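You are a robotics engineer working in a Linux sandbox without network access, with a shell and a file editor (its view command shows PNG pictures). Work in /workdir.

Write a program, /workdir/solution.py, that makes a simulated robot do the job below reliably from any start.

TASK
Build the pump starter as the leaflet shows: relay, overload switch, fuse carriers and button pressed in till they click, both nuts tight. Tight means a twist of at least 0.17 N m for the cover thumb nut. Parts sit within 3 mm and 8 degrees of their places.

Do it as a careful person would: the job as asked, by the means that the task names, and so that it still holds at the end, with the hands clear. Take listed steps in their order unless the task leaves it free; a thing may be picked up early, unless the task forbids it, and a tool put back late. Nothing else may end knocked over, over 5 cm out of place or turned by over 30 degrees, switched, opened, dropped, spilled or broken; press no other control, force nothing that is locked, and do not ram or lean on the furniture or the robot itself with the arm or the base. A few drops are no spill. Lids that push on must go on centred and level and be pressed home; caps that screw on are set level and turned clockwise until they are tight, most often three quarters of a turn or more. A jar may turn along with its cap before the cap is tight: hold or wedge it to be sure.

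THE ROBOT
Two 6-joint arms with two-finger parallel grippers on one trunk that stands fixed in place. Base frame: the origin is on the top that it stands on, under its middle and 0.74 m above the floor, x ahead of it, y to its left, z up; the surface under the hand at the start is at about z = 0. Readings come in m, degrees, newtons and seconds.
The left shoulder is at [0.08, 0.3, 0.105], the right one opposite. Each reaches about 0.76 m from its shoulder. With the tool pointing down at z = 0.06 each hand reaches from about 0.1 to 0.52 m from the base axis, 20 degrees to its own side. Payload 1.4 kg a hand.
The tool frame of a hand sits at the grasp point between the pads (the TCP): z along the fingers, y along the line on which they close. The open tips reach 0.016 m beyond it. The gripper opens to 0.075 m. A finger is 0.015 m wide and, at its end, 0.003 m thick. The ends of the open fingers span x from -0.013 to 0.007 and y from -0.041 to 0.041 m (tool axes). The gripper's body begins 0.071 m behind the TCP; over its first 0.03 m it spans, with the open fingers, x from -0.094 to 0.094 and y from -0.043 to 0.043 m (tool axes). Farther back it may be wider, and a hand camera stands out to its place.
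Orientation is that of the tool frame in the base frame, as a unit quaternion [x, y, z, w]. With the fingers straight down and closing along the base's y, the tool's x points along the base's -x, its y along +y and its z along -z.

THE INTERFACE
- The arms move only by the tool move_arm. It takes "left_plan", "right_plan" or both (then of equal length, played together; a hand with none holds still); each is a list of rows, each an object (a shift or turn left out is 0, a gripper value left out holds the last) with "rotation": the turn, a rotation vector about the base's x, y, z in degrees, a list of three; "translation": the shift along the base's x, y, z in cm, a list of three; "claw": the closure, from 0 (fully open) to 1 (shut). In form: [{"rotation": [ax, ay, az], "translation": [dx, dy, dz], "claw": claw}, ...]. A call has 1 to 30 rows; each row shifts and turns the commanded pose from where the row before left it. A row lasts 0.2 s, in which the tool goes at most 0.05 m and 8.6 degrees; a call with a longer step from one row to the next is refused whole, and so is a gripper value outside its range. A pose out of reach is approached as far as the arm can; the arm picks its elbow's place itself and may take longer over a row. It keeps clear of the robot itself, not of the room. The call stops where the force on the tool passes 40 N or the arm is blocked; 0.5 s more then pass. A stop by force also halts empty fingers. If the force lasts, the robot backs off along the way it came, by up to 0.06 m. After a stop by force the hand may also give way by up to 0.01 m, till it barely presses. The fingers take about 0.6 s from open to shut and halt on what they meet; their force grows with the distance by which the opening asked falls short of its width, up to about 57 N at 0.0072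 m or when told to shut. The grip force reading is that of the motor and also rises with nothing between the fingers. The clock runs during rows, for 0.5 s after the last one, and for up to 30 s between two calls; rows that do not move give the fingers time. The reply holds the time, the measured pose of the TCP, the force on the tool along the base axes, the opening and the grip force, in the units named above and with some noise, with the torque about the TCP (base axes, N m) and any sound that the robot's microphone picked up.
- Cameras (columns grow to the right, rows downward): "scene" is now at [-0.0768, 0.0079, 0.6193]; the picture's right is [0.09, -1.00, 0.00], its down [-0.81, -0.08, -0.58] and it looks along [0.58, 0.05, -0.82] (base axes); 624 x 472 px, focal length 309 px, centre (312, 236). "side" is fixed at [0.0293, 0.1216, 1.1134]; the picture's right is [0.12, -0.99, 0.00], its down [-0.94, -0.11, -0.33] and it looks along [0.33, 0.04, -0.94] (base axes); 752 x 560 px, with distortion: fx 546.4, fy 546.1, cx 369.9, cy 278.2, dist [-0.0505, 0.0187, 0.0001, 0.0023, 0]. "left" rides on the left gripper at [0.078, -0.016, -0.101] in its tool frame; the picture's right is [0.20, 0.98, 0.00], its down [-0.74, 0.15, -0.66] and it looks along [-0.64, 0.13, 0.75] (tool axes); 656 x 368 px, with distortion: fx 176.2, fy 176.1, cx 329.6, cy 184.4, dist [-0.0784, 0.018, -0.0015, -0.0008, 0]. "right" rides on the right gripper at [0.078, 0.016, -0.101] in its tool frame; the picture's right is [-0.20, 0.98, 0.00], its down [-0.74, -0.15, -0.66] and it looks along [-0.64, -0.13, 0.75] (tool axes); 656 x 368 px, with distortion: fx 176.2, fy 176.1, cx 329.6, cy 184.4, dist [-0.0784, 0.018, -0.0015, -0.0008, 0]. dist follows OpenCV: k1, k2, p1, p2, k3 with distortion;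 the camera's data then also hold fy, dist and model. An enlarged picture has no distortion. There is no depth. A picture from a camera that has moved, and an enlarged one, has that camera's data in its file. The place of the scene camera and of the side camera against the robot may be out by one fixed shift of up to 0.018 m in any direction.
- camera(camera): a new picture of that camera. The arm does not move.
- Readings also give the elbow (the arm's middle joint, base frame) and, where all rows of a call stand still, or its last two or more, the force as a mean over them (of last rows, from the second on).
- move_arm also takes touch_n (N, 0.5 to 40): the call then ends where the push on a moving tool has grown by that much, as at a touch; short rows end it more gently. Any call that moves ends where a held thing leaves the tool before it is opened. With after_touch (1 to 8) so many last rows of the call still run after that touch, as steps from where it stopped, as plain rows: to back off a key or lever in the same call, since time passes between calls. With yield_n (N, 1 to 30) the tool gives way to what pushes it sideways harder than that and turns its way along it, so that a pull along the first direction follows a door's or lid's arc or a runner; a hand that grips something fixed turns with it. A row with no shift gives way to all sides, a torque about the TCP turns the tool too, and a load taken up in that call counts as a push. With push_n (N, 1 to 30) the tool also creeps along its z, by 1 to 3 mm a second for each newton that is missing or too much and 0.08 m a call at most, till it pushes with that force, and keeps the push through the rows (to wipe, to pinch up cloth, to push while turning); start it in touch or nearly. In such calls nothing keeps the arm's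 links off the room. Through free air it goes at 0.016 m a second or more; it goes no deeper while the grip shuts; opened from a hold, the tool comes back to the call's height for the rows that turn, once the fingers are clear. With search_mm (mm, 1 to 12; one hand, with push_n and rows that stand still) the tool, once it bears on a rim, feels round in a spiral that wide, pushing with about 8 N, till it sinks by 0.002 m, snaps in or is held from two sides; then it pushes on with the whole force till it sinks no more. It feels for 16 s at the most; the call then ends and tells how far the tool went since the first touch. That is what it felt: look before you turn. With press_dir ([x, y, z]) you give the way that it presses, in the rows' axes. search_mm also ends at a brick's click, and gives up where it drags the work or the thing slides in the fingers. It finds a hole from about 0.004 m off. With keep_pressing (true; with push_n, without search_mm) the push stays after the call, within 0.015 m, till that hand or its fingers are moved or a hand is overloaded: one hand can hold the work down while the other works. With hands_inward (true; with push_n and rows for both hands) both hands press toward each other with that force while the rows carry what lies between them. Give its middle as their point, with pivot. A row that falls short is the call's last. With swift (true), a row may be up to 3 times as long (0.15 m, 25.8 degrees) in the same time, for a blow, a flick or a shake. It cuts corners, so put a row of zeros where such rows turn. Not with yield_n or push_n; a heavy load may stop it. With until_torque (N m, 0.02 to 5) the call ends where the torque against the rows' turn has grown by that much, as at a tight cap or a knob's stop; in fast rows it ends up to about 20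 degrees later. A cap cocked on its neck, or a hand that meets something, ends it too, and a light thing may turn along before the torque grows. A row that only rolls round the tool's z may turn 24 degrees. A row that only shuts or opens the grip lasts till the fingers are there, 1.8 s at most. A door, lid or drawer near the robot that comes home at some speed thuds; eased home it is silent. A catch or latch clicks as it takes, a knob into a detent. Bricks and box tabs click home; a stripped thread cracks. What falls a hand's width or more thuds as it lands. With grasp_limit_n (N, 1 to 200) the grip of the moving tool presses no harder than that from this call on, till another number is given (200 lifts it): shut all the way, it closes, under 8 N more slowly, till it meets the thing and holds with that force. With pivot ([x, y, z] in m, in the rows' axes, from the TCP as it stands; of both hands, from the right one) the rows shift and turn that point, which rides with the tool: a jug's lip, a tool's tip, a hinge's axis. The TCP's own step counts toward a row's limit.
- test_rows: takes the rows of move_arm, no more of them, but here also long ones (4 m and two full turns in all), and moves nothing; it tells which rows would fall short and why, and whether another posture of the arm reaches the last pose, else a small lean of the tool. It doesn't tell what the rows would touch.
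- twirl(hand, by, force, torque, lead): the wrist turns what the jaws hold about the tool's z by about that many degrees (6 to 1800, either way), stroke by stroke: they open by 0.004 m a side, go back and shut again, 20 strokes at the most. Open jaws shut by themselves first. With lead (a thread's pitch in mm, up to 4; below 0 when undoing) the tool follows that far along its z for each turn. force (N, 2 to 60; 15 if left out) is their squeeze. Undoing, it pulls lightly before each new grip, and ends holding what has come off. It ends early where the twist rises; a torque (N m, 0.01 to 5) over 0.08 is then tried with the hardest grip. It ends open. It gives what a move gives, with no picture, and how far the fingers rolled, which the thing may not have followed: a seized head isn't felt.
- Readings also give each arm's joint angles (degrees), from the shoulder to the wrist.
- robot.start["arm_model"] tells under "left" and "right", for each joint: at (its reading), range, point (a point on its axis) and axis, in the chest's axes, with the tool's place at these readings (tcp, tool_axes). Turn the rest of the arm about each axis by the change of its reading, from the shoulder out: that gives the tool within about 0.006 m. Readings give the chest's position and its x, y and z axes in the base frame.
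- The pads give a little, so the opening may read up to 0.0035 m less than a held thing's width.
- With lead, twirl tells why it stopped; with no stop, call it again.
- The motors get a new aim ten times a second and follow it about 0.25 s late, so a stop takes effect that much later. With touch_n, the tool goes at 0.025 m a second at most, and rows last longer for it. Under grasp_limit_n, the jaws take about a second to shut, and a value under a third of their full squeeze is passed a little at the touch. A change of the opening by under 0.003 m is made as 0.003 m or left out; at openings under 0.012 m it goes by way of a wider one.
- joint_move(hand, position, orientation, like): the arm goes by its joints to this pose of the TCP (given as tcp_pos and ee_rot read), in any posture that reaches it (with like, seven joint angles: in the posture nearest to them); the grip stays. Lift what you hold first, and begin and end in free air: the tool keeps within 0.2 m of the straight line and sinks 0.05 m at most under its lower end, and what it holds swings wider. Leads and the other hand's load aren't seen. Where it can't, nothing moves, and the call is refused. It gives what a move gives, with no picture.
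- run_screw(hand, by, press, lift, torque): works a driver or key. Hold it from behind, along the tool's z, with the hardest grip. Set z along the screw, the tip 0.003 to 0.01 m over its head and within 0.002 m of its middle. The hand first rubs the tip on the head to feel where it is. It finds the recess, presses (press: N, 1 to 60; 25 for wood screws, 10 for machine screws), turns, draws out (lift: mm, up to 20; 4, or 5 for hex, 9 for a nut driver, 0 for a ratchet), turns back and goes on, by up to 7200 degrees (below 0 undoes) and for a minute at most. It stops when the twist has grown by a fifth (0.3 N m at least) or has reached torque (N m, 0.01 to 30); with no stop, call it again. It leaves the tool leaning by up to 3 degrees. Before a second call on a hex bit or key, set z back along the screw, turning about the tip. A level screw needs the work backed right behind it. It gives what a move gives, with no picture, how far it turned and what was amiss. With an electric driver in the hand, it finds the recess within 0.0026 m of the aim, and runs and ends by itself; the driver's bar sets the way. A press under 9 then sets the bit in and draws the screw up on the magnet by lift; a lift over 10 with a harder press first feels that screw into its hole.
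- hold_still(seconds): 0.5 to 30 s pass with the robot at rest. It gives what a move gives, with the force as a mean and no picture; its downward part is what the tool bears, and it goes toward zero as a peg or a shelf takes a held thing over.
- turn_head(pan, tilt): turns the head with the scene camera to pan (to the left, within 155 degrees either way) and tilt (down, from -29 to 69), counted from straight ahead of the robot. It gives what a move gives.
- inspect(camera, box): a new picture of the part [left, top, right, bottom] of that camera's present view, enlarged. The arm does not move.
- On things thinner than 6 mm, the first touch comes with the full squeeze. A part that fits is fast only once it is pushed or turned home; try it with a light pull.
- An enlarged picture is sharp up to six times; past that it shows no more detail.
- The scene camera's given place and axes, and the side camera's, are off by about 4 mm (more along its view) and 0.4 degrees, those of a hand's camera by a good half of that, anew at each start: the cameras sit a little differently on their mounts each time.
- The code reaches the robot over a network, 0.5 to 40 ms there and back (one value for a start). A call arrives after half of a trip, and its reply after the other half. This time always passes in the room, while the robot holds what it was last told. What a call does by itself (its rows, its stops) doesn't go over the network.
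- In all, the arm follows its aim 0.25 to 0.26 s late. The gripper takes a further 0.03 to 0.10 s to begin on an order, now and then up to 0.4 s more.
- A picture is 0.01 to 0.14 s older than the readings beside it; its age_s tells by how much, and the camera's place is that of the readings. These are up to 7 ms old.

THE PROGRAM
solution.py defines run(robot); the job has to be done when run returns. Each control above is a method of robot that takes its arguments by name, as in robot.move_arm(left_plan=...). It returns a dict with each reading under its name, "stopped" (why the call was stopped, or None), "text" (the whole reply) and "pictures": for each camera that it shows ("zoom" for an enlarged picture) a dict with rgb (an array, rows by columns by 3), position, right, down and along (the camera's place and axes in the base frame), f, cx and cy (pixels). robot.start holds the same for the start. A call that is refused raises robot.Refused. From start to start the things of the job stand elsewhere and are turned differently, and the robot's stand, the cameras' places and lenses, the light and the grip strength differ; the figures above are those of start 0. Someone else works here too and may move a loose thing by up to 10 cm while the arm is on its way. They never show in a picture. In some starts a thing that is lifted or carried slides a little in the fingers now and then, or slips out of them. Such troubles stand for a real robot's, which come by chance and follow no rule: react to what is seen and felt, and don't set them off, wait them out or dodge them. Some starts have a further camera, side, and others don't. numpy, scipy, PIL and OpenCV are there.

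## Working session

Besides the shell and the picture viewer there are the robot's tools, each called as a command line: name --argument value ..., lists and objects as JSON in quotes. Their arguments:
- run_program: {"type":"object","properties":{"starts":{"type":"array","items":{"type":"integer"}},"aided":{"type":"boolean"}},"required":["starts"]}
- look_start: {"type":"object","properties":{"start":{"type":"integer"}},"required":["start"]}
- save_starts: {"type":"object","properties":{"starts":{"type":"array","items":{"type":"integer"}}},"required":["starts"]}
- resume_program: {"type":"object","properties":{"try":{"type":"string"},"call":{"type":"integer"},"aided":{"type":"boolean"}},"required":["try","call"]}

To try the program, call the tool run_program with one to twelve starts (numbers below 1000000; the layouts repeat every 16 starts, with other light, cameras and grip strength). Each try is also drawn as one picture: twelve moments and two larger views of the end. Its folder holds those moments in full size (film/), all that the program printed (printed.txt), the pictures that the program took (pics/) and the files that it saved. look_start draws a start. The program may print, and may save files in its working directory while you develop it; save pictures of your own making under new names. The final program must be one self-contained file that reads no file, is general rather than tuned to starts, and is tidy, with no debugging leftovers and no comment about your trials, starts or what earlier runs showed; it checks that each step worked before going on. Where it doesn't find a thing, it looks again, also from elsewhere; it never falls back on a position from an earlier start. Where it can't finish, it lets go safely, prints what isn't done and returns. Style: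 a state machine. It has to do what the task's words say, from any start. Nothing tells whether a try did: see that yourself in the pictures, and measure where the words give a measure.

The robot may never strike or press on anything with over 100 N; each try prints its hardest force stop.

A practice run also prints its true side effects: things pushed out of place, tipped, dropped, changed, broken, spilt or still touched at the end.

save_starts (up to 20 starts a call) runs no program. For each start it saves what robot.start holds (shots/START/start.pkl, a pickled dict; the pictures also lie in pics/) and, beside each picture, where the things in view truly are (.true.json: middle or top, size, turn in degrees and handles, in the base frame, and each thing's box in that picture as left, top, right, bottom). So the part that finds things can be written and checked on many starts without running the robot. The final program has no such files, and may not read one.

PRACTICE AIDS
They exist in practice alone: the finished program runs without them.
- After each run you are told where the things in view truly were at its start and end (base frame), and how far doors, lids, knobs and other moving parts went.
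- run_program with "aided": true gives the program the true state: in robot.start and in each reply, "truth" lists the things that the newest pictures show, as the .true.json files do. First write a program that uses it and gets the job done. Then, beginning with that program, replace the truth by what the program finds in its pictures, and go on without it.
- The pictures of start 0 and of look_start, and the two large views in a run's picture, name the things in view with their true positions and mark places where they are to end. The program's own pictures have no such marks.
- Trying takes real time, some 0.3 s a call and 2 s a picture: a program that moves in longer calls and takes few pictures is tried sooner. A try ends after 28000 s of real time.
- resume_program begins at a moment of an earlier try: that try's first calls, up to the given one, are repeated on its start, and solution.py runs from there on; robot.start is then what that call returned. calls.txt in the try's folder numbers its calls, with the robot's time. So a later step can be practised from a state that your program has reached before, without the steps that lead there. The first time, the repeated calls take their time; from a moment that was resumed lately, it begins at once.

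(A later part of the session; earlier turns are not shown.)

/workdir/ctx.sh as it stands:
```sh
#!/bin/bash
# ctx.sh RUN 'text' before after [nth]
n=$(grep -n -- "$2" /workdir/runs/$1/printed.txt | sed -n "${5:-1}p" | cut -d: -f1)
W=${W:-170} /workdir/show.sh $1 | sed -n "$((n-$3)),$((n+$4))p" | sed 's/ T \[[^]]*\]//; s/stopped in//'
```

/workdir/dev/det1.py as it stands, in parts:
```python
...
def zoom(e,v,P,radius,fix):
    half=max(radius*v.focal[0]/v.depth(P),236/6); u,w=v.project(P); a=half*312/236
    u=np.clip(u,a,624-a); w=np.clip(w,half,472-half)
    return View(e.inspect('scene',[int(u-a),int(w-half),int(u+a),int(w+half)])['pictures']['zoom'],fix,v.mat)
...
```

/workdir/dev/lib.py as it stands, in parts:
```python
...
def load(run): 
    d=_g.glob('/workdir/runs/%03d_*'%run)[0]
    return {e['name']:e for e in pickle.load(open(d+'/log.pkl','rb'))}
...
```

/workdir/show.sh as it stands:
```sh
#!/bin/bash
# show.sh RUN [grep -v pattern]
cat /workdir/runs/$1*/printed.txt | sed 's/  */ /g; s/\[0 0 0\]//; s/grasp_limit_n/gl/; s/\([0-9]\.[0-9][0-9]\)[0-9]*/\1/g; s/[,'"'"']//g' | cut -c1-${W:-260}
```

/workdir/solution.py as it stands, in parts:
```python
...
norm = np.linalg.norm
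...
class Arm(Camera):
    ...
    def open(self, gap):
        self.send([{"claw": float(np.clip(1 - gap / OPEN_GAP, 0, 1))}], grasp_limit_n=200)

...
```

run_program --starts '[152,153,154,155,156,157,158,159,160,163,165,166]'

```text
start 152: the program ran to its end; ended at 1316 s after 770 calls; force stops 0; side effects: none; picture: runs/047_start152/film.png
truly, at the start (base frame, m): run capacitor middle [0.242, -0.227, 0.031], turned 104.0 degrees; terminal block middle [0.516, 0.127, 0.011], turned -128.0 degrees; cable grommet middle [0.354, 0.161, 0.011], turned -126.0 degrees; cable grommet middle [0.295, 0.17, 0.011], turned 136.0 degrees; starter cover middle [0.431, -0.34, 0.032], turned 56.0 degrees; start relay middle [0.23, 0.003, 0.011], turned 1.0 degrees; overload switch middle [0.493, 0.211, 0.009], turned -39.0 degrees; fuse carrier middle [0.462, 0.06, 0.007], turned -168.0 degrees; fuse carrier middle [0.482, -0.142, 0.007], turned -93.0 degrees; cover thumb nut middle [0.272, -0.17, 0.009], turned -84.0 degrees; cover thumb nut middle [0.537, -0.185, 0.009], turned 161.0 degrees; stop button middle [0.299, -0.293, 0.008], turned 72.0 degrees; leaflet middle [0.681, -0.147, 0.133], turned -87.0 degrees
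truly, at the end (base frame, m): run capacitor middle [0.395, -0.066, 0.043], turned -123.0 degrees; terminal block middle [0.353, -0.079, 0.023], turned -90.0 degrees; cable grommet middle [0.319, -0.096, 0.028], turned 90.0 degrees; cable grommet middle [0.319, -0.062, 0.028], turned 90.0 degrees; starter cover middle [0.369, -0.111, 0.072], turned 90.0 degrees; start relay middle [0.396, -0.112, 0.031], turned 90.0 degrees; overload switch middle [0.397, -0.154, 0.032], turned 90.0 degrees; fuse carrier middle [0.347, -0.158, 0.027], turned -90.0 degrees; fuse carrier middle [0.347, -0.128, 0.027], turned -91.0 degrees; cover thumb nut middle [0.37, -0.177, 0.088], turned -152.0 degrees; cover thumb nut middle [0.37, -0.043, 0.088], turned 160.0 degrees; stop button middle [0.369, -0.111, 0.104], turned 75.0 degrees
The terminal block is in place.
The relay is in place.
The overload switch is in place.
The fuse carrier is in place.
The fuse carrier is in place.
The capacitor is in place.
The grommet is in place.
The grommet is in place.
The cover is in place.
The thumb nut is in place.
The thumb nut is in place.
The button is in place.

start 153: the program ran to its end; ended at 1320 s after 716 calls; force stops 0; side effects: none; picture: runs/047_start153/film.png
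truly, at the start (base frame, m): run capacitor middle [0.241, 0.018, 0.031], turned 76.0 degrees; terminal block middle [0.156, 0.04, 0.011], turned 156.0 degrees; cable grommet middle [0.35, 0.174, 0.011], turned -105.0 degrees; cable grommet middle [0.502, 0.273, 0.011], turned 21.0 degrees; starter cover middle [0.419, -0.298, 0.032], turned -82.0 degrees; start relay middle [0.15, 0.178, 0.011], turned 152.0 degrees; overload switch middle [0.281, -0.042, 0.009], turned 30.0 degrees; fuse carrier middle [0.254, 0.1, 0.007], turned 149.0 degrees; fuse carrier middle [0.229, 0.213, 0.007], turned -133.0 degrees; cover thumb nut middle [0.252, -0.304, 0.009], turned 166.0 degrees; cover thumb nut middle [0.279, -0.172, 0.009], turned -144.0 degrees; stop button middle [0.191, -0.1, 0.008], turned -57.0 degrees; leaflet middle [0.65, -0.098, 0.133], turned -80.0 degrees
truly, at the end (base frame, m): run capacitor middle [0.395, 0.034, 0.043], turned 4.0 degrees; terminal block middle [0.353, 0.021, 0.023], turned 90.0 degrees; cable grommet middle [0.319, 0.038, 0.028], turned 90.0 degrees; cable grommet middle [0.319, 0.004, 0.028], turned -90.0 degrees; starter cover middle [0.37, -0.01, 0.072], turned -90.0 degrees; start relay middle [0.396, -0.012, 0.032], turned -90.0 degrees; overload switch middle [0.397, -0.054, 0.032], turned -91.0 degrees; fuse carrier middle [0.347, -0.058, 0.028], turned -90.0 degrees; fuse carrier middle [0.347, -0.028, 0.027], turned -90.0 degrees; cover thumb nut middle [0.37, -0.077, 0.088], turned 154.0 degrees; cover thumb nut middle [0.37, 0.057, 0.088], turned -155.0 degrees; stop button middle [0.37, -0.01, 0.104], turned -12.0 degrees
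The terminal block is in place.
The relay is in place.
The overload switch is in place.
The fuse carrier is in place.
The fuse carrier is in place.
The capacitor is in place.
The grommet is in place.
The grommet is in place.
The cover is in place.
The thumb nut is in place.
The thumb nut is in place.
The button is in place.

start 154: the program ran to its end; ended at 1251 s after 743 calls; force stops 0; side effects: none; picture: runs/047_start154/film.png
truly, at the start (base frame, m): run capacitor middle [0.369, 0.087, 0.031], turned -11.0 degrees; terminal block middle [0.499, 0.011, 0.011], turned -14.0 degrees; cable grommet middle [0.123, 0.075, 0.011], turned 73.0 degrees; cable grommet middle [0.337, 0.222, 0.011], turned -135.0 degrees; starter cover middle [0.372, -0.371, 0.032], turned -98.0 degrees; start relay middle [0.498, -0.132, 0.011], turned -19.0 degrees; overload switch middle [0.377, 0.019, 0.009], turned -99.0 degrees; fuse carrier middle [0.259, 0.083, 0.007], turned 57.0 degrees; fuse carrier middle [0.354, 0.317, 0.007], turned -49.0 degrees; cover thumb nut middle [0.186, -0.076, 0.009], turned -68.0 degrees; cover thumb nut middle [0.504, -0.242, 0.009], turned 7.0 degrees; stop button middle [0.396, -0.244, 0.008], turned -165.0 degrees; leaflet middle [0.685, -0.186, 0.133], turned -90.0 degrees
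truly, at the end (base frame, m): run capacitor middle [0.395, -0.066, 0.043], turned -26.0 degrees; terminal block middle [0.353, -0.079, 0.023], turned -90.0 degrees; cable grommet middle [0.319, -0.062, 0.028], turned 90.0 degrees; cable grommet middle [0.318, -0.096, 0.028], turned 90.0 degrees; starter cover middle [0.371, -0.111, 0.072], turned -90.0 degrees; start relay middle [0.396, -0.112, 0.031], turned -90.0 degrees; overload switch middle [0.397, -0.154, 0.032], turned 90.0 degrees; fuse carrier middle [0.347, -0.128, 0.027], turned 90.0 degrees; fuse carrier middle [0.347, -0.158, 0.027], turned 90.0 degrees; cover thumb nut middle [0.37, -0.177, 0.088], turned -103.0 degrees; cover thumb nut middle [0.37, -0.043, 0.088], turned 12.0 degrees; stop button middle [0.371, -0.111, 0.104], turned -47.0 degrees
The terminal block is in place.
The relay is in place.
The overload switch is in place.
The fuse carrier is in place.
The fuse carrier is in place.
The capacitor is in place.
The grommet is in place.
The grommet is in place.
The cover is in place.
The thumb nut is in place.
The thumb nut is in place.
The button is in place.

start 155: the program ran to its end; ended at 1246 s after 743 calls; force stops 0; side effects: none; picture: runs/047_start155/film.png
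truly, at the start (base frame, m): run capacitor middle [0.327, 0.072, 0.031], turned -44.0 degrees; terminal block middle [0.323, 0.021, 0.011], turned 0.0 degrees; cable grommet middle [0.168, -0.052, 0.011], turned -35.0 degrees; cable grommet middle [0.155, 0.093, 0.011], turned -121.0 degrees; starter cover middle [0.42, -0.434, 0.032], turned 176.0 degrees; start relay middle [0.284, -0.05, 0.011], turned -43.0 degrees; overload switch middle [0.271, -0.155, 0.009], turned 124.0 degrees; fuse carrier middle [0.198, -0.268, 0.007], turned 75.0 degrees; fuse carrier middle [0.371, 0.166, 0.007], turned 137.0 degrees; cover thumb nut middle [0.482, -0.145, 0.009], turned -129.0 degrees; cover thumb nut middle [0.496, -0.321, 0.009], turned -38.0 degrees; stop button middle [0.259, -0.297, 0.008], turned -14.0 degrees; leaflet middle [0.68, -0.134, 0.133], turned -91.0 degrees
truly, at the end (base frame, m): run capacitor middle [0.395, -0.166, 0.043], turned -111.0 degrees; terminal block middle [0.353, -0.179, 0.023], turned 90.0 degrees; cable grommet middle [0.319, -0.162, 0.028], turned -91.0 degrees; cable grommet middle [0.319, -0.196, 0.028], turned -90.0 degrees; starter cover middle [0.371, -0.209, 0.072], turned -90.0 degrees; start relay middle [0.396, -0.212, 0.031], turned 89.0 degrees; overload switch middle [0.397, -0.254, 0.032], turned 90.0 degrees; fuse carrier middle [0.347, -0.258, 0.027], turned -90.0 degrees; fuse carrier middle [0.347, -0.228, 0.027], turned -90.0 degrees; cover thumb nut middle [0.37, -0.277, 0.088], turned 175.0 degrees; cover thumb nut middle [0.37, -0.143, 0.088], turned -94.0 degrees; stop button middle [0.371, -0.209, 0.104], turned 60.0 degrees
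Setback: the fingers missed the terminal block
The terminal block is in place.
The relay is in place.
The overload switch is in place.
The fuse carrier is in place.
The fuse carrier is in place.
The capacitor is in place.
The grommet is in place.
The grommet is in place.
The cover is in place.
The thumb nut is in place.
The thumb nut is in place.
The button is in place.

start 156: the program ran to its end; ended at 1220 s after 758 calls; force stops 0; side effects: none; picture: runs/047_start156/film.png
truly, at the start (base frame, m): run capacitor middle [0.417, -0.074, 0.031], turned 92.0 degrees; terminal block middle [0.362, -0.028, 0.011], turned -71.0 degrees; cable grommet middle [0.274, 0.124, 0.011], turned 101.0 degrees; cable grommet middle [0.409, 0.149, 0.011], turned -120.0 degrees; starter cover middle [0.423, -0.478, 0.032], turned 177.0 degrees; start relay middle [0.263, -0.181, 0.011], turned 117.0 degrees; overload switch middle [0.252, 0.193, 0.009], turned 22.0 degrees; fuse carrier middle [0.201, -0.072, 0.007], turned 81.0 degrees; fuse carrier middle [0.162, -0.154, 0.007], turned 175.0 degrees; cover thumb nut middle [0.273, -0.281, 0.009], turned 144.0 degrees; cover thumb nut middle [0.203, -0.391, 0.009], turned 30.0 degrees; stop button middle [0.535, -0.246, 0.008], turned 179.0 degrees; leaflet middle [0.68, -0.193, 0.133], turned -92.0 degrees
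truly, at the end (base frame, m): run capacitor middle [0.395, -0.166, 0.043], turned -121.0 degrees; terminal block middle [0.353, -0.179, 0.023], turned 90.0 degrees; cable grommet middle [0.319, -0.162, 0.028], turned 90.0 degrees; cable grommet middle [0.319, -0.196, 0.028], turned -90.0 degrees; starter cover middle [0.371, -0.21, 0.072], turned -90.0 degrees; start relay middle [0.396, -0.212, 0.031], turned 90.0 degrees; overload switch middle [0.397, -0.254, 0.032], turned -90.0 degrees; fuse carrier middle [0.347, -0.228, 0.027], turned -90.0 degrees; fuse carrier middle [0.347, -0.258, 0.027], turned -90.0 degrees; cover thumb nut middle [0.37, -0.277, 0.088], turned 89.0 degrees; cover thumb nut middle [0.37, -0.143, 0.088], turned -56.0 degrees; stop button middle [0.371, -0.21, 0.104], turned 104.0 degrees
The terminal block is in place.
The relay is in place.
The overload switch is in place.
The fuse carrier is in place.
The fuse carrier is in place.
The capacitor is in place.
The grommet is in place.
The grommet is in place.
The cover is in place.
The thumb nut is in place.
The thumb nut is in place.
The button is in place.

start 157: the program ran to its end; ended at 1291 s after 743 calls; force stops 0; side effects: none; picture: runs/047_start157/film.png
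truly, at the start (base frame, m): run capacitor middle [0.383, 0.06, 0.031], turned 121.0 degrees; terminal block middle [0.215, -0.005, 0.011], turned 98.0 degrees; cable grommet middle [0.095, 0.172, 0.011], turned 10.0 degrees; cable grommet middle [0.426, 0.114, 0.011], turned 102.0 degrees; starter cover middle [0.401, -0.311, 0.032], turned 4.0 degrees; start relay middle [0.48, 0.1, 0.011], turned -104.0 degrees; overload switch middle [0.264, -0.188, 0.009], turned 111.0 degrees; fuse carrier middle [0.479, 0.008, 0.007], turned -71.0 degrees; fuse carrier middle [0.44, 0.195, 0.007], turned -93.0 degrees; cover thumb nut middle [0.239, -0.073, 0.009], turned -159.0 degrees; cover thumb nut middle [0.394, -0.504, 0.009], turned 136.0 degrees; stop button middle [0.151, -0.232, 0.008], turned 123.0 degrees; leaflet middle [0.686, -0.051, 0.133], turned -93.0 degrees
truly, at the end (base frame, m): run capacitor middle [0.395, -0.066, 0.043], turned -45.0 degrees; terminal block middle [0.353, -0.079, 0.023], turned 90.0 degrees; cable grommet middle [0.319, -0.096, 0.028], turned 89.0 degrees; cable grommet middle [0.319, -0.062, 0.028], turned 90.0 degrees; starter cover middle [0.37, -0.11, 0.072], turned 90.0 degrees; start relay middle [0.396, -0.112, 0.031], turned -90.0 degrees; overload switch middle [0.397, -0.154, 0.032], turned 90.0 degrees; fuse carrier middle [0.347, -0.158, 0.028], turned 90.0 degrees; fuse carrier middle [0.347, -0.128, 0.027], turned -90.0 degrees; cover thumb nut middle [0.37, -0.177, 0.088], turned -168.0 degrees; cover thumb nut middle [0.37, -0.043, 0.088], turned 159.0 degrees; stop button middle [0.37, -0.11, 0.104], turned -87.0 degrees
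The terminal block is in place.
The relay is in place.
The overload switch is in place.
The fuse carrier is in place.
The fuse carrier is in place.
The capacitor is in place.
The grommet is in place.
The grommet can't be made out in the fingers, and is put back.
Setback: the right hand doesn't get to where it was sent
The grommet is in place.
The cover is in place.
The thumb nut is in place.
The thumb nut is in place.
The button is in place.

start 158: the program ran to its end; ended at 1283 s after 720 calls; force stops 0; side effects: none; picture: runs/047_start158/film.png
truly, at the start (base frame, m): run capacitor middle [0.466, 0.261, 0.031], turned 163.0 degrees; terminal block middle [0.108, 0.074, 0.011], turned -57.0 degrees; cable grommet middle [0.314, 0.184, 0.011], turned 38.0 degrees; cable grommet middle [0.367, 0.431, 0.011], turned 54.0 degrees; starter cover middle [0.304, -0.196, 0.032], turned -20.0 degrees; start relay middle [0.234, -0.07, 0.011], turned 87.0 degrees; overload switch middle [0.538, 0.267, 0.009], turned -33.0 degrees; fuse carrier middle [0.183, 0.276, 0.007], turned 59.0 degrees; fuse carrier middle [0.451, 0.048, 0.007], turned 167.0 degrees; cover thumb nut middle [0.268, -0.333, 0.009], turned -10.0 degrees; cover thumb nut middle [0.116, -0.003, 0.009], turned -17.0 degrees; stop button middle [0.169, 0.023, 0.008], turned 113.0 degrees; leaflet middle [0.629, -0.01, 0.133], turned -91.0 degrees
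truly, at the end (base frame, m): run capacitor middle [0.345, 0.084, 0.043], turned 90.0 degrees; terminal block middle [0.303, 0.071, 0.023], turned -90.0 degrees; cable grommet middle [0.268, 0.088, 0.028], turned -90.0 degrees; cable grommet middle [0.268, 0.054, 0.028], turned -90.0 degrees; starter cover middle [0.32, 0.041, 0.072], turned -89.0 degrees; start relay middle [0.346, 0.038, 0.031], turned 90.0 degrees; overload switch middle [0.347, -0.004, 0.032], turned 90.0 degrees; fuse carrier middle [0.297, 0.022, 0.028], turned -90.0 degrees; fuse carrier middle [0.297, -0.008, 0.028], turned 90.0 degrees; cover thumb nut middle [0.32, -0.027, 0.088], turned -2.0 degrees; cover thumb nut middle [0.32, 0.107, 0.088], turned -143.0 degrees; stop button middle [0.32, 0.041, 0.104], turned 130.0 degrees
The terminal block is in place.
The relay is in place.
The overload switch is in place.
The fuse carrier is in place.
The fuse carrier is in place.
The capacitor is in place.
The grommet is in place.
The grommet is in place.
The cover is in place.
The thumb nut is in place.
The thumb nut is in place.
The button is in place.

start 159: the program ran to its end; ended at 1274 s after 741 calls; force stops 0; side effects: none; picture: runs/047_start159/film.png
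truly, at the start (base frame, m): run capacitor middle [0.48, -0.137, 0.031], turned -33.0 degrees; terminal block middle [0.42, 0.106, 0.011], turned -101.0 degrees; cable grommet middle [0.258, 0.027, 0.011], turned -121.0 degrees; cable grommet middle [0.185, 0.172, 0.011], turned -54.0 degrees; starter cover middle [0.195, -0.154, 0.032], turned -102.0 degrees; start relay middle [0.464, -0.06, 0.011], turned -37.0 degrees; overload switch middle [0.305, 0.167, 0.009], turned -86.0 degrees; fuse carrier middle [0.454, 0.298, 0.007], turned 120.0 degrees; fuse carrier middle [0.354, 0.113, 0.007], turned -177.0 degrees; cover thumb nut middle [0.171, -0.004, 0.009], turned 126.0 degrees; cover thumb nut middle [0.423, -0.317, 0.009], turned 149.0 degrees; stop button middle [0.359, -0.405, 0.008], turned 74.0 degrees; leaflet middle [0.648, -0.196, 0.133], turned -85.0 degrees
truly, at the end (base frame, m): run capacitor middle [0.395, -0.066, 0.043], turned -32.0 degrees; terminal block middle [0.353, -0.079, 0.023], turned -90.0 degrees; cable grommet middle [0.319, -0.062, 0.028], turned -90.0 degrees; cable grommet middle [0.319, -0.096, 0.028], turned -90.0 degrees; starter cover middle [0.369, -0.111, 0.072], turned -90.0 degrees; start relay middle [0.396, -0.112, 0.031], turned -90.0 degrees; overload switch middle [0.397, -0.154, 0.032], turned -90.0 degrees; fuse carrier middle [0.347, -0.158, 0.028], turned 90.0 degrees; fuse carrier middle [0.347, -0.128, 0.027], turned -90.0 degrees; cover thumb nut middle [0.37, -0.043, 0.088], turned 92.0 degrees; cover thumb nut middle [0.37, -0.177, 0.088], turned -147.0 degrees; stop button middle [0.369, -0.111, 0.104], turned 0.0 degrees
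The terminal block is in place.
The relay is in place.
The overload switch is in place.
The fuse carrier is in place.
The fuse carrier is in place.
The capacitor is in place.
The grommet is in place.
The grommet is in place.
The cover is in place.
The thumb nut is in place.
The thumb nut is in place.
The button is in place.

start 160: the program ran to its end; ended at 1288 s after 729 calls; force stops 0; side effects: none; picture: runs/047_start160/film.png
truly, at the start (base frame, m): run capacitor middle [0.505, 0.277, 0.031], turned 12.0 degrees; terminal block middle [0.397, 0.207, 0.011], turned 154.0 degrees; cable grommet middle [0.504, 0.134, 0.011], turned -146.0 degrees; cable grommet middle [0.459, 0.109, 0.011], turned 121.0 degrees; starter cover middle [0.24, -0.116, 0.032], turned -131.0 degrees; start relay middle [0.385, 0.335, 0.011], turned 153.0 degrees; overload switch middle [0.341, 0.422, 0.009], turned -15.0 degrees; fuse carrier middle [0.473, 0.224, 0.007], turned -145.0 degrees; fuse carrier middle [0.286, 0.261, 0.007], turned 115.0 degrees; cover thumb nut middle [0.394, 0.038, 0.009], turned -100.0 degrees; cover thumb nut middle [0.367, -0.025, 0.009], turned 103.0 degrees; stop button middle [0.194, 0.087, 0.008], turned 29.0 degrees; leaflet middle [0.523, -0.149, 0.133], turned -133.0 degrees
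truly, at the end (base frame, m): run capacitor middle [0.374, 0.099, 0.043], turned -79.0 degrees; terminal block middle [0.335, 0.119, 0.023], turned 45.0 degrees; cable grommet middle [0.323, 0.155, 0.028], turned -134.0 degrees; cable grommet middle [0.299, 0.131, 0.028], turned -135.0 degrees; starter cover middle [0.325, 0.084, 0.072], turned -135.0 degrees; start relay middle [0.342, 0.065, 0.031], turned 45.0 degrees; overload switch middle [0.313, 0.035, 0.032], turned -135.0 degrees; fuse carrier middle [0.275, 0.067, 0.027], turned -135.0 degrees; fuse carrier middle [0.296, 0.089, 0.027], turned -135.0 degrees; cover thumb nut middle [0.278, 0.037, 0.088], turned 134.0 degrees; cover thumb nut middle [0.373, 0.132, 0.088], turned 78.0 degrees; stop button middle [0.325, 0.084, 0.104], turned 44.0 degrees
The terminal block is in place.
The relay is in place.
The overload switch is in place.
The fuse carrier is in place.
The fuse carrier is in place.
The capacitor is in place.
The grommet is in place.
The grommet is in place.
The cover is in place.
The thumb nut is in place.
The thumb nut is in place.
The button is in place.

start 163: the program ran to its end; ended at 1288 s after 729 calls; force stops 0; side effects: none; picture: runs/047_start163/film.png
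truly, at the start (base frame, m): run capacitor middle [0.344, 0.104, 0.031], turned 129.0 degrees; terminal block middle [0.238, 0.162, 0.011], turned 76.0 degrees; cable grommet middle [0.236, 0.067, 0.011], turned -96.0 degrees; cable grommet middle [0.423, 0.165, 0.011], turned -131.0 degrees; starter cover middle [0.283, -0.498, 0.032], turned 158.0 degrees; start relay middle [0.139, 0.243, 0.011], turned -136.0 degrees; overload switch middle [0.472, 0.103, 0.009], turned 58.0 degrees; fuse carrier middle [0.258, -0.085, 0.007], turned 130.0 degrees; fuse carrier middle [0.248, 0.291, 0.007], turned 114.0 degrees; cover thumb nut middle [0.483, -0.223, 0.009], turned -142.0 degrees; cover thumb nut middle [0.275, -0.306, 0.009], turned 129.0 degrees; stop button middle [0.389, -0.298, 0.008], turned -119.0 degrees; leaflet middle [0.68, -0.16, 0.133], turned -93.0 degrees
truly, at the end (base frame, m): run capacitor middle [0.395, -0.066, 0.043], turned 116.0 degrees; terminal block middle [0.353, -0.079, 0.023], turned 90.0 degrees; cable grommet middle [0.319, -0.062, 0.028], turned -90.0 degrees; cable grommet middle [0.319, -0.096, 0.028], turned 90.0 degrees; starter cover middle [0.37, -0.109, 0.072], turned -90.0 degrees; start relay middle [0.396, -0.112, 0.031], turned 90.0 degrees; overload switch middle [0.397, -0.154, 0.032], turned -90.0 degrees; fuse carrier middle [0.347, -0.158, 0.028], turned -90.0 degrees; fuse carrier middle [0.347, -0.128, 0.027], turned -90.0 degrees; cover thumb nut middle [0.37, -0.177, 0.088], turned 173.0 degrees; cover thumb nut middle [0.37, -0.043, 0.088], turned 145.0 degrees; stop button middle [0.37, -0.109, 0.104], turned -60.0 degrees
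The terminal block is in place.
The relay is in place.
The overload switch is in place.
The fuse carrier is in place.
The fuse carrier is in place.
The capacitor is in place.
The grommet is in place.
The grommet is in place.
The cover is in place.
The thumb nut is in place.
The thumb nut is in place.
The button is in place.

start 165: the program ran to its end; ended at 1286 s after 788 calls; force stops 0; side effects: none; picture: runs/047_start165/film.png
truly, at the start (base frame, m): run capacitor middle [0.488, 0.137, 0.031], turned 42.0 degrees; terminal block middle [0.3, 0.438, 0.011], turned -84.0 degrees; cable grommet middle [0.405, 0.332, 0.011], turned -147.0 degrees; cable grommet middle [0.235, 0.113, 0.011], turned 37.0 degrees; starter cover middle [0.501, -0.118, 0.032], turned -154.0 degrees; start relay middle [0.215, 0.365, 0.011], turned 95.0 degrees; overload switch middle [0.155, 0.186, 0.009], turned 169.0 degrees; fuse carrier middle [0.281, 0.301, 0.007], turned -109.0 degrees; fuse carrier middle [0.349, 0.561, 0.007], turned -111.0 degrees; cover thumb nut middle [0.23, -0.098, 0.009], turned -145.0 degrees; cover thumb nut middle [0.41, 0.073, 0.009], turned -161.0 degrees; stop button middle [0.241, 0.226, 0.008], turned -94.0 degrees; leaflet middle [0.681, 0.213, 0.133], turned -91.0 degrees
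truly, at the end (base frame, m): run capacitor middle [0.395, 0.234, 0.043], turned -34.0 degrees; cable grommet middle [0.319, 0.204, 0.028], turned 90.0 degrees; cable grommet middle [0.319, 0.238, 0.028], turned -90.0 degrees; starter cover middle [0.37, 0.189, 0.072], turned -89.0 degrees; start relay middle [0.396, 0.188, 0.031], turned 90.0 degrees; overload switch middle [0.397, 0.146, 0.032], turned -90.0 degrees; fuse carrier middle [0.347, 0.172, 0.027], turned 90.0 degrees; cover thumb nut middle [0.37, 0.257, 0.088], turned -112.0 degrees; cover thumb nut middle [0.37, 0.123, 0.088], turned -37.0 degrees; stop button middle [0.37, 0.189, 0.104], turned -121.0 degrees
The terminal block is in place.
The relay is in place.
The overload switch is in place.
The fuse carrier is in place.
The fuse carrier is in place.
The capacitor is in place.
The grommet is in place.
The grommet is in place.
Setback: the left arm was stopped: stopped in row 4 (left hand): the held thing left the tool; the commanded pose is now the measured one
The cover has slipped out of the fingers.
The cover is in place.
The thumb nut is in place.
The thumb nut is in place.
The button is in place.

start 166: the program ran to its end; ended at 1314 s after 816 calls; force stops 0; side effects: none; picture: runs/047_start166/film.png
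truly, at the start (base frame, m): run capacitor middle [0.154, 0.07, 0.031], turned 52.0 degrees; terminal block middle [0.404, 0.427, 0.011], turned -51.0 degrees; cable grommet middle [0.132, 0.209, 0.011], turned 86.0 degrees; cable grommet middle [0.37, 0.145, 0.011], turned 48.0 degrees; starter cover middle [0.387, -0.026, 0.032], turned -84.0 degrees; start relay middle [0.23, 0.343, 0.011], turned -125.0 degrees; overload switch middle [0.26, 0.459, 0.009], turned 98.0 degrees; fuse carrier middle [0.353, 0.325, 0.007], turned -168.0 degrees; fuse carrier middle [0.473, 0.516, 0.007], turned 120.0 degrees; cover thumb nut middle [0.373, 0.19, 0.009], turned 115.0 degrees; cover thumb nut middle [0.16, 0.139, 0.009], turned -109.0 degrees; stop button middle [0.213, -0.189, 0.008], turned -133.0 degrees; leaflet middle [0.578, 0.229, 0.133], turned -95.0 degrees
truly, at the end (base frame, m): run capacitor middle [0.295, 0.234, 0.043], turned -39.0 degrees; terminal block middle [0.253, 0.221, 0.023], turned 90.0 degrees; cable grommet middle [0.218, 0.204, 0.028], turned -90.0 degrees; cable grommet middle [0.218, 0.238, 0.028], turned -90.0 degrees; starter cover middle [0.271, 0.189, 0.072], turned -90.0 degrees; start relay middle [0.296, 0.188, 0.031], turned 90.0 degrees; overload switch middle [0.297, 0.146, 0.032], turned 90.0 degrees; fuse carrier middle [0.247, 0.173, 0.027], turned 90.0 degrees; fuse carrier middle [0.247, 0.142, 0.028], turned -90.0 degrees; cover thumb nut middle [0.27, 0.123, 0.088], turned -57.0 degrees; cover thumb nut middle [0.27, 0.257, 0.088], turned 91.0 degrees; stop button middle [0.271, 0.189, 0.104], turned -75.0 degrees
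The terminal block is in place.
The relay is in place.
The overload switch is in place.
The fuse carrier is in place.
The fuse carrier is in place.
The capacitor is in place.
The grommet is in place.
The grommet is in place.
The cover is in place.
The thumb nut is in place.
The thumb nut is in place.
The button is in place.
```

```bash
cd /workdir; export OMP_NUM_THREADS=1; python - <<'P'
import glob,json,os,numpy as np,cv2
run,c='047_start165',(0.37,0.19)
fs=sorted(glob.glob('runs/%s/pics/*zoom.json'%run),key=lambda f:int(os.path.basename(f).split('_')[0])); got=[]
for f in fs:
    d=json.load(open(f)); p=np.array(d['position']); a=np.array(d['along'])
    if a[2]<-0.3 and 0.1<p[2]<0.3:
        hit=p+a*(0.03-p[2])/a[2]
        if np.linalg.norm(hit[:2]-c)<0.08 and d['f']<330:
            hsv=cv2.cvtColor(cv2.imread(f[:-5]+'.png'),cv2.COLOR_BGR2HSV)
            if ((hsv[...,0]>6)&(hsv[...,0]<18)&(hsv[...,1]>150)).mean()>0.002: got.append(f)
im=cv2.imread(got[-1][:-5]+'.png'); print(got[-1])
cv2.imwrite('/tmp/a.png',np.hstack([im,cv2.resize(cv2.imread(sorted(glob.glob('runs/%s/film/*'%run))[-1]),im.shape[1::-1])]))
P
./ctx.sh 045_start128 "cover has slipped" 14 2 | cut -c1-190; cmp solution.py keep/solution_046.py && echo same; for f in runs/04[1-5]*/printed.txt; do grep -B8 "^The .* has slipped" $f | grep -q STAGED || { grep -B4 "^The .* has slipped" $f | grep -E "left the tool" | grep '^ #' | cut -c1-150 | sed "s|^|${f:5:13}|"; }; done
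```

```text
runs/047_start165/pics/449_zoom.json
[437] 878s GRIP cover 
 #438 l n2 [ 6.8 4.2 -23. ] -> t651 [ 249.3 -103. 84.9] F [5.2 -11.9 3.7] g51.6/0 
 #439 l n4 [ -5.6 -3. -24.1] -> t652 [ 246.1 -104.1 65.3] F [0.3 -1.8 2.6] g51.6/0 
 #440 l n1 [ 0.6 -0.5 -1.7] -> t653 [ 245.5 -104.2 61.9] F [0.4 -2.2 0.9] g51.6/0 
 #441 l n1 [1.5 0.2 2.5] -> t654 [ 246. -104.4 63.4] F [-1.3 3.9 -1.3] g51.6/0 
 #442 l n1  [1.0] {gl: 45.0} -> t655 [ 245.8 -105.3 64.1] F [-1.1 2.43 0.27] g35.0/41 
 #443 l n4 [ 2. 1.3 31.9] -> t656 [ 246.6 -102.3 91.2] F [-1.7 3.5 -2.3] g35.0/41 
 fit 0444_7_cover 0.87 [ 0. 0.34 0.47 0. 0. -0.13] 
[444] 884s CHOOSE cover 
[444] 884s PRESENT cover left cost 9 final True tilt 12
 #445 l n15 [ 80.7 196.8 83.8] -> t659 [235.6 -76.7 259.9] F [1.0 -0.7 1.2] g0.0/36  row 5 (left hand): the held thing left the tool; the co
Setback: the left arm was stopped:  row 5 (left hand): the held thing left the tool; the commanded pose is now the measured one
[445] 886s RECOVER cover 
 #446 l n1  [1.0] {gl: 45.0} -> t660 [235.6 -76.7 259.9] F [0.58 -0.2 0.47] g0.0/36 
The cover has slipped out of the fingers.
 #447 l n1  [0.46] {gl: 200} -> t661 [235.8 -76.6 259.9] F [-0.21 0.8 -0.85] g40.0/0 
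[449] 891s CHOOSE cover 
same
045_start128/ #445 l n15 [ 80.7 196.8  83.8]   -> t659 [235.6 -76.7 259.9] F [1.0, -0.7, 1.2] T [0.03, 0.01, -0.05] g0.0/36 stopped in row 5 (left hand): the held 
```

View /tmp/a.png

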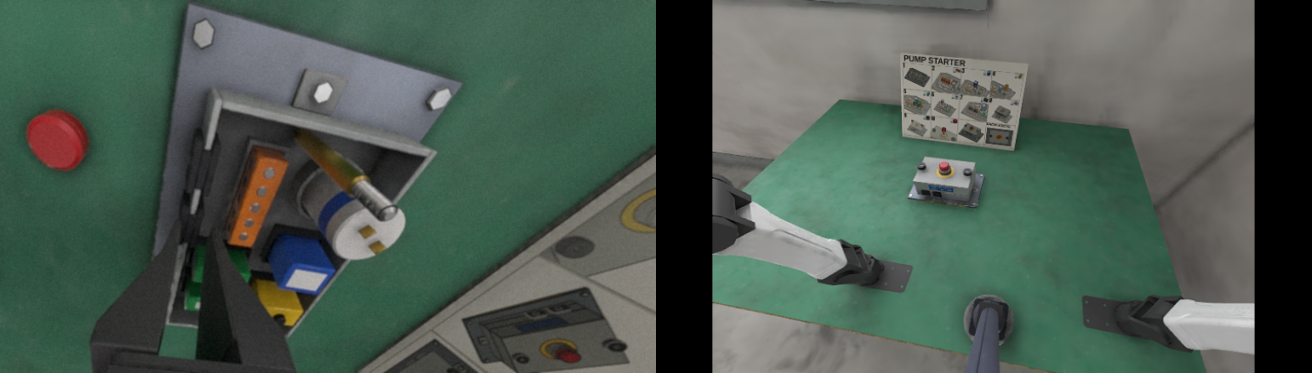

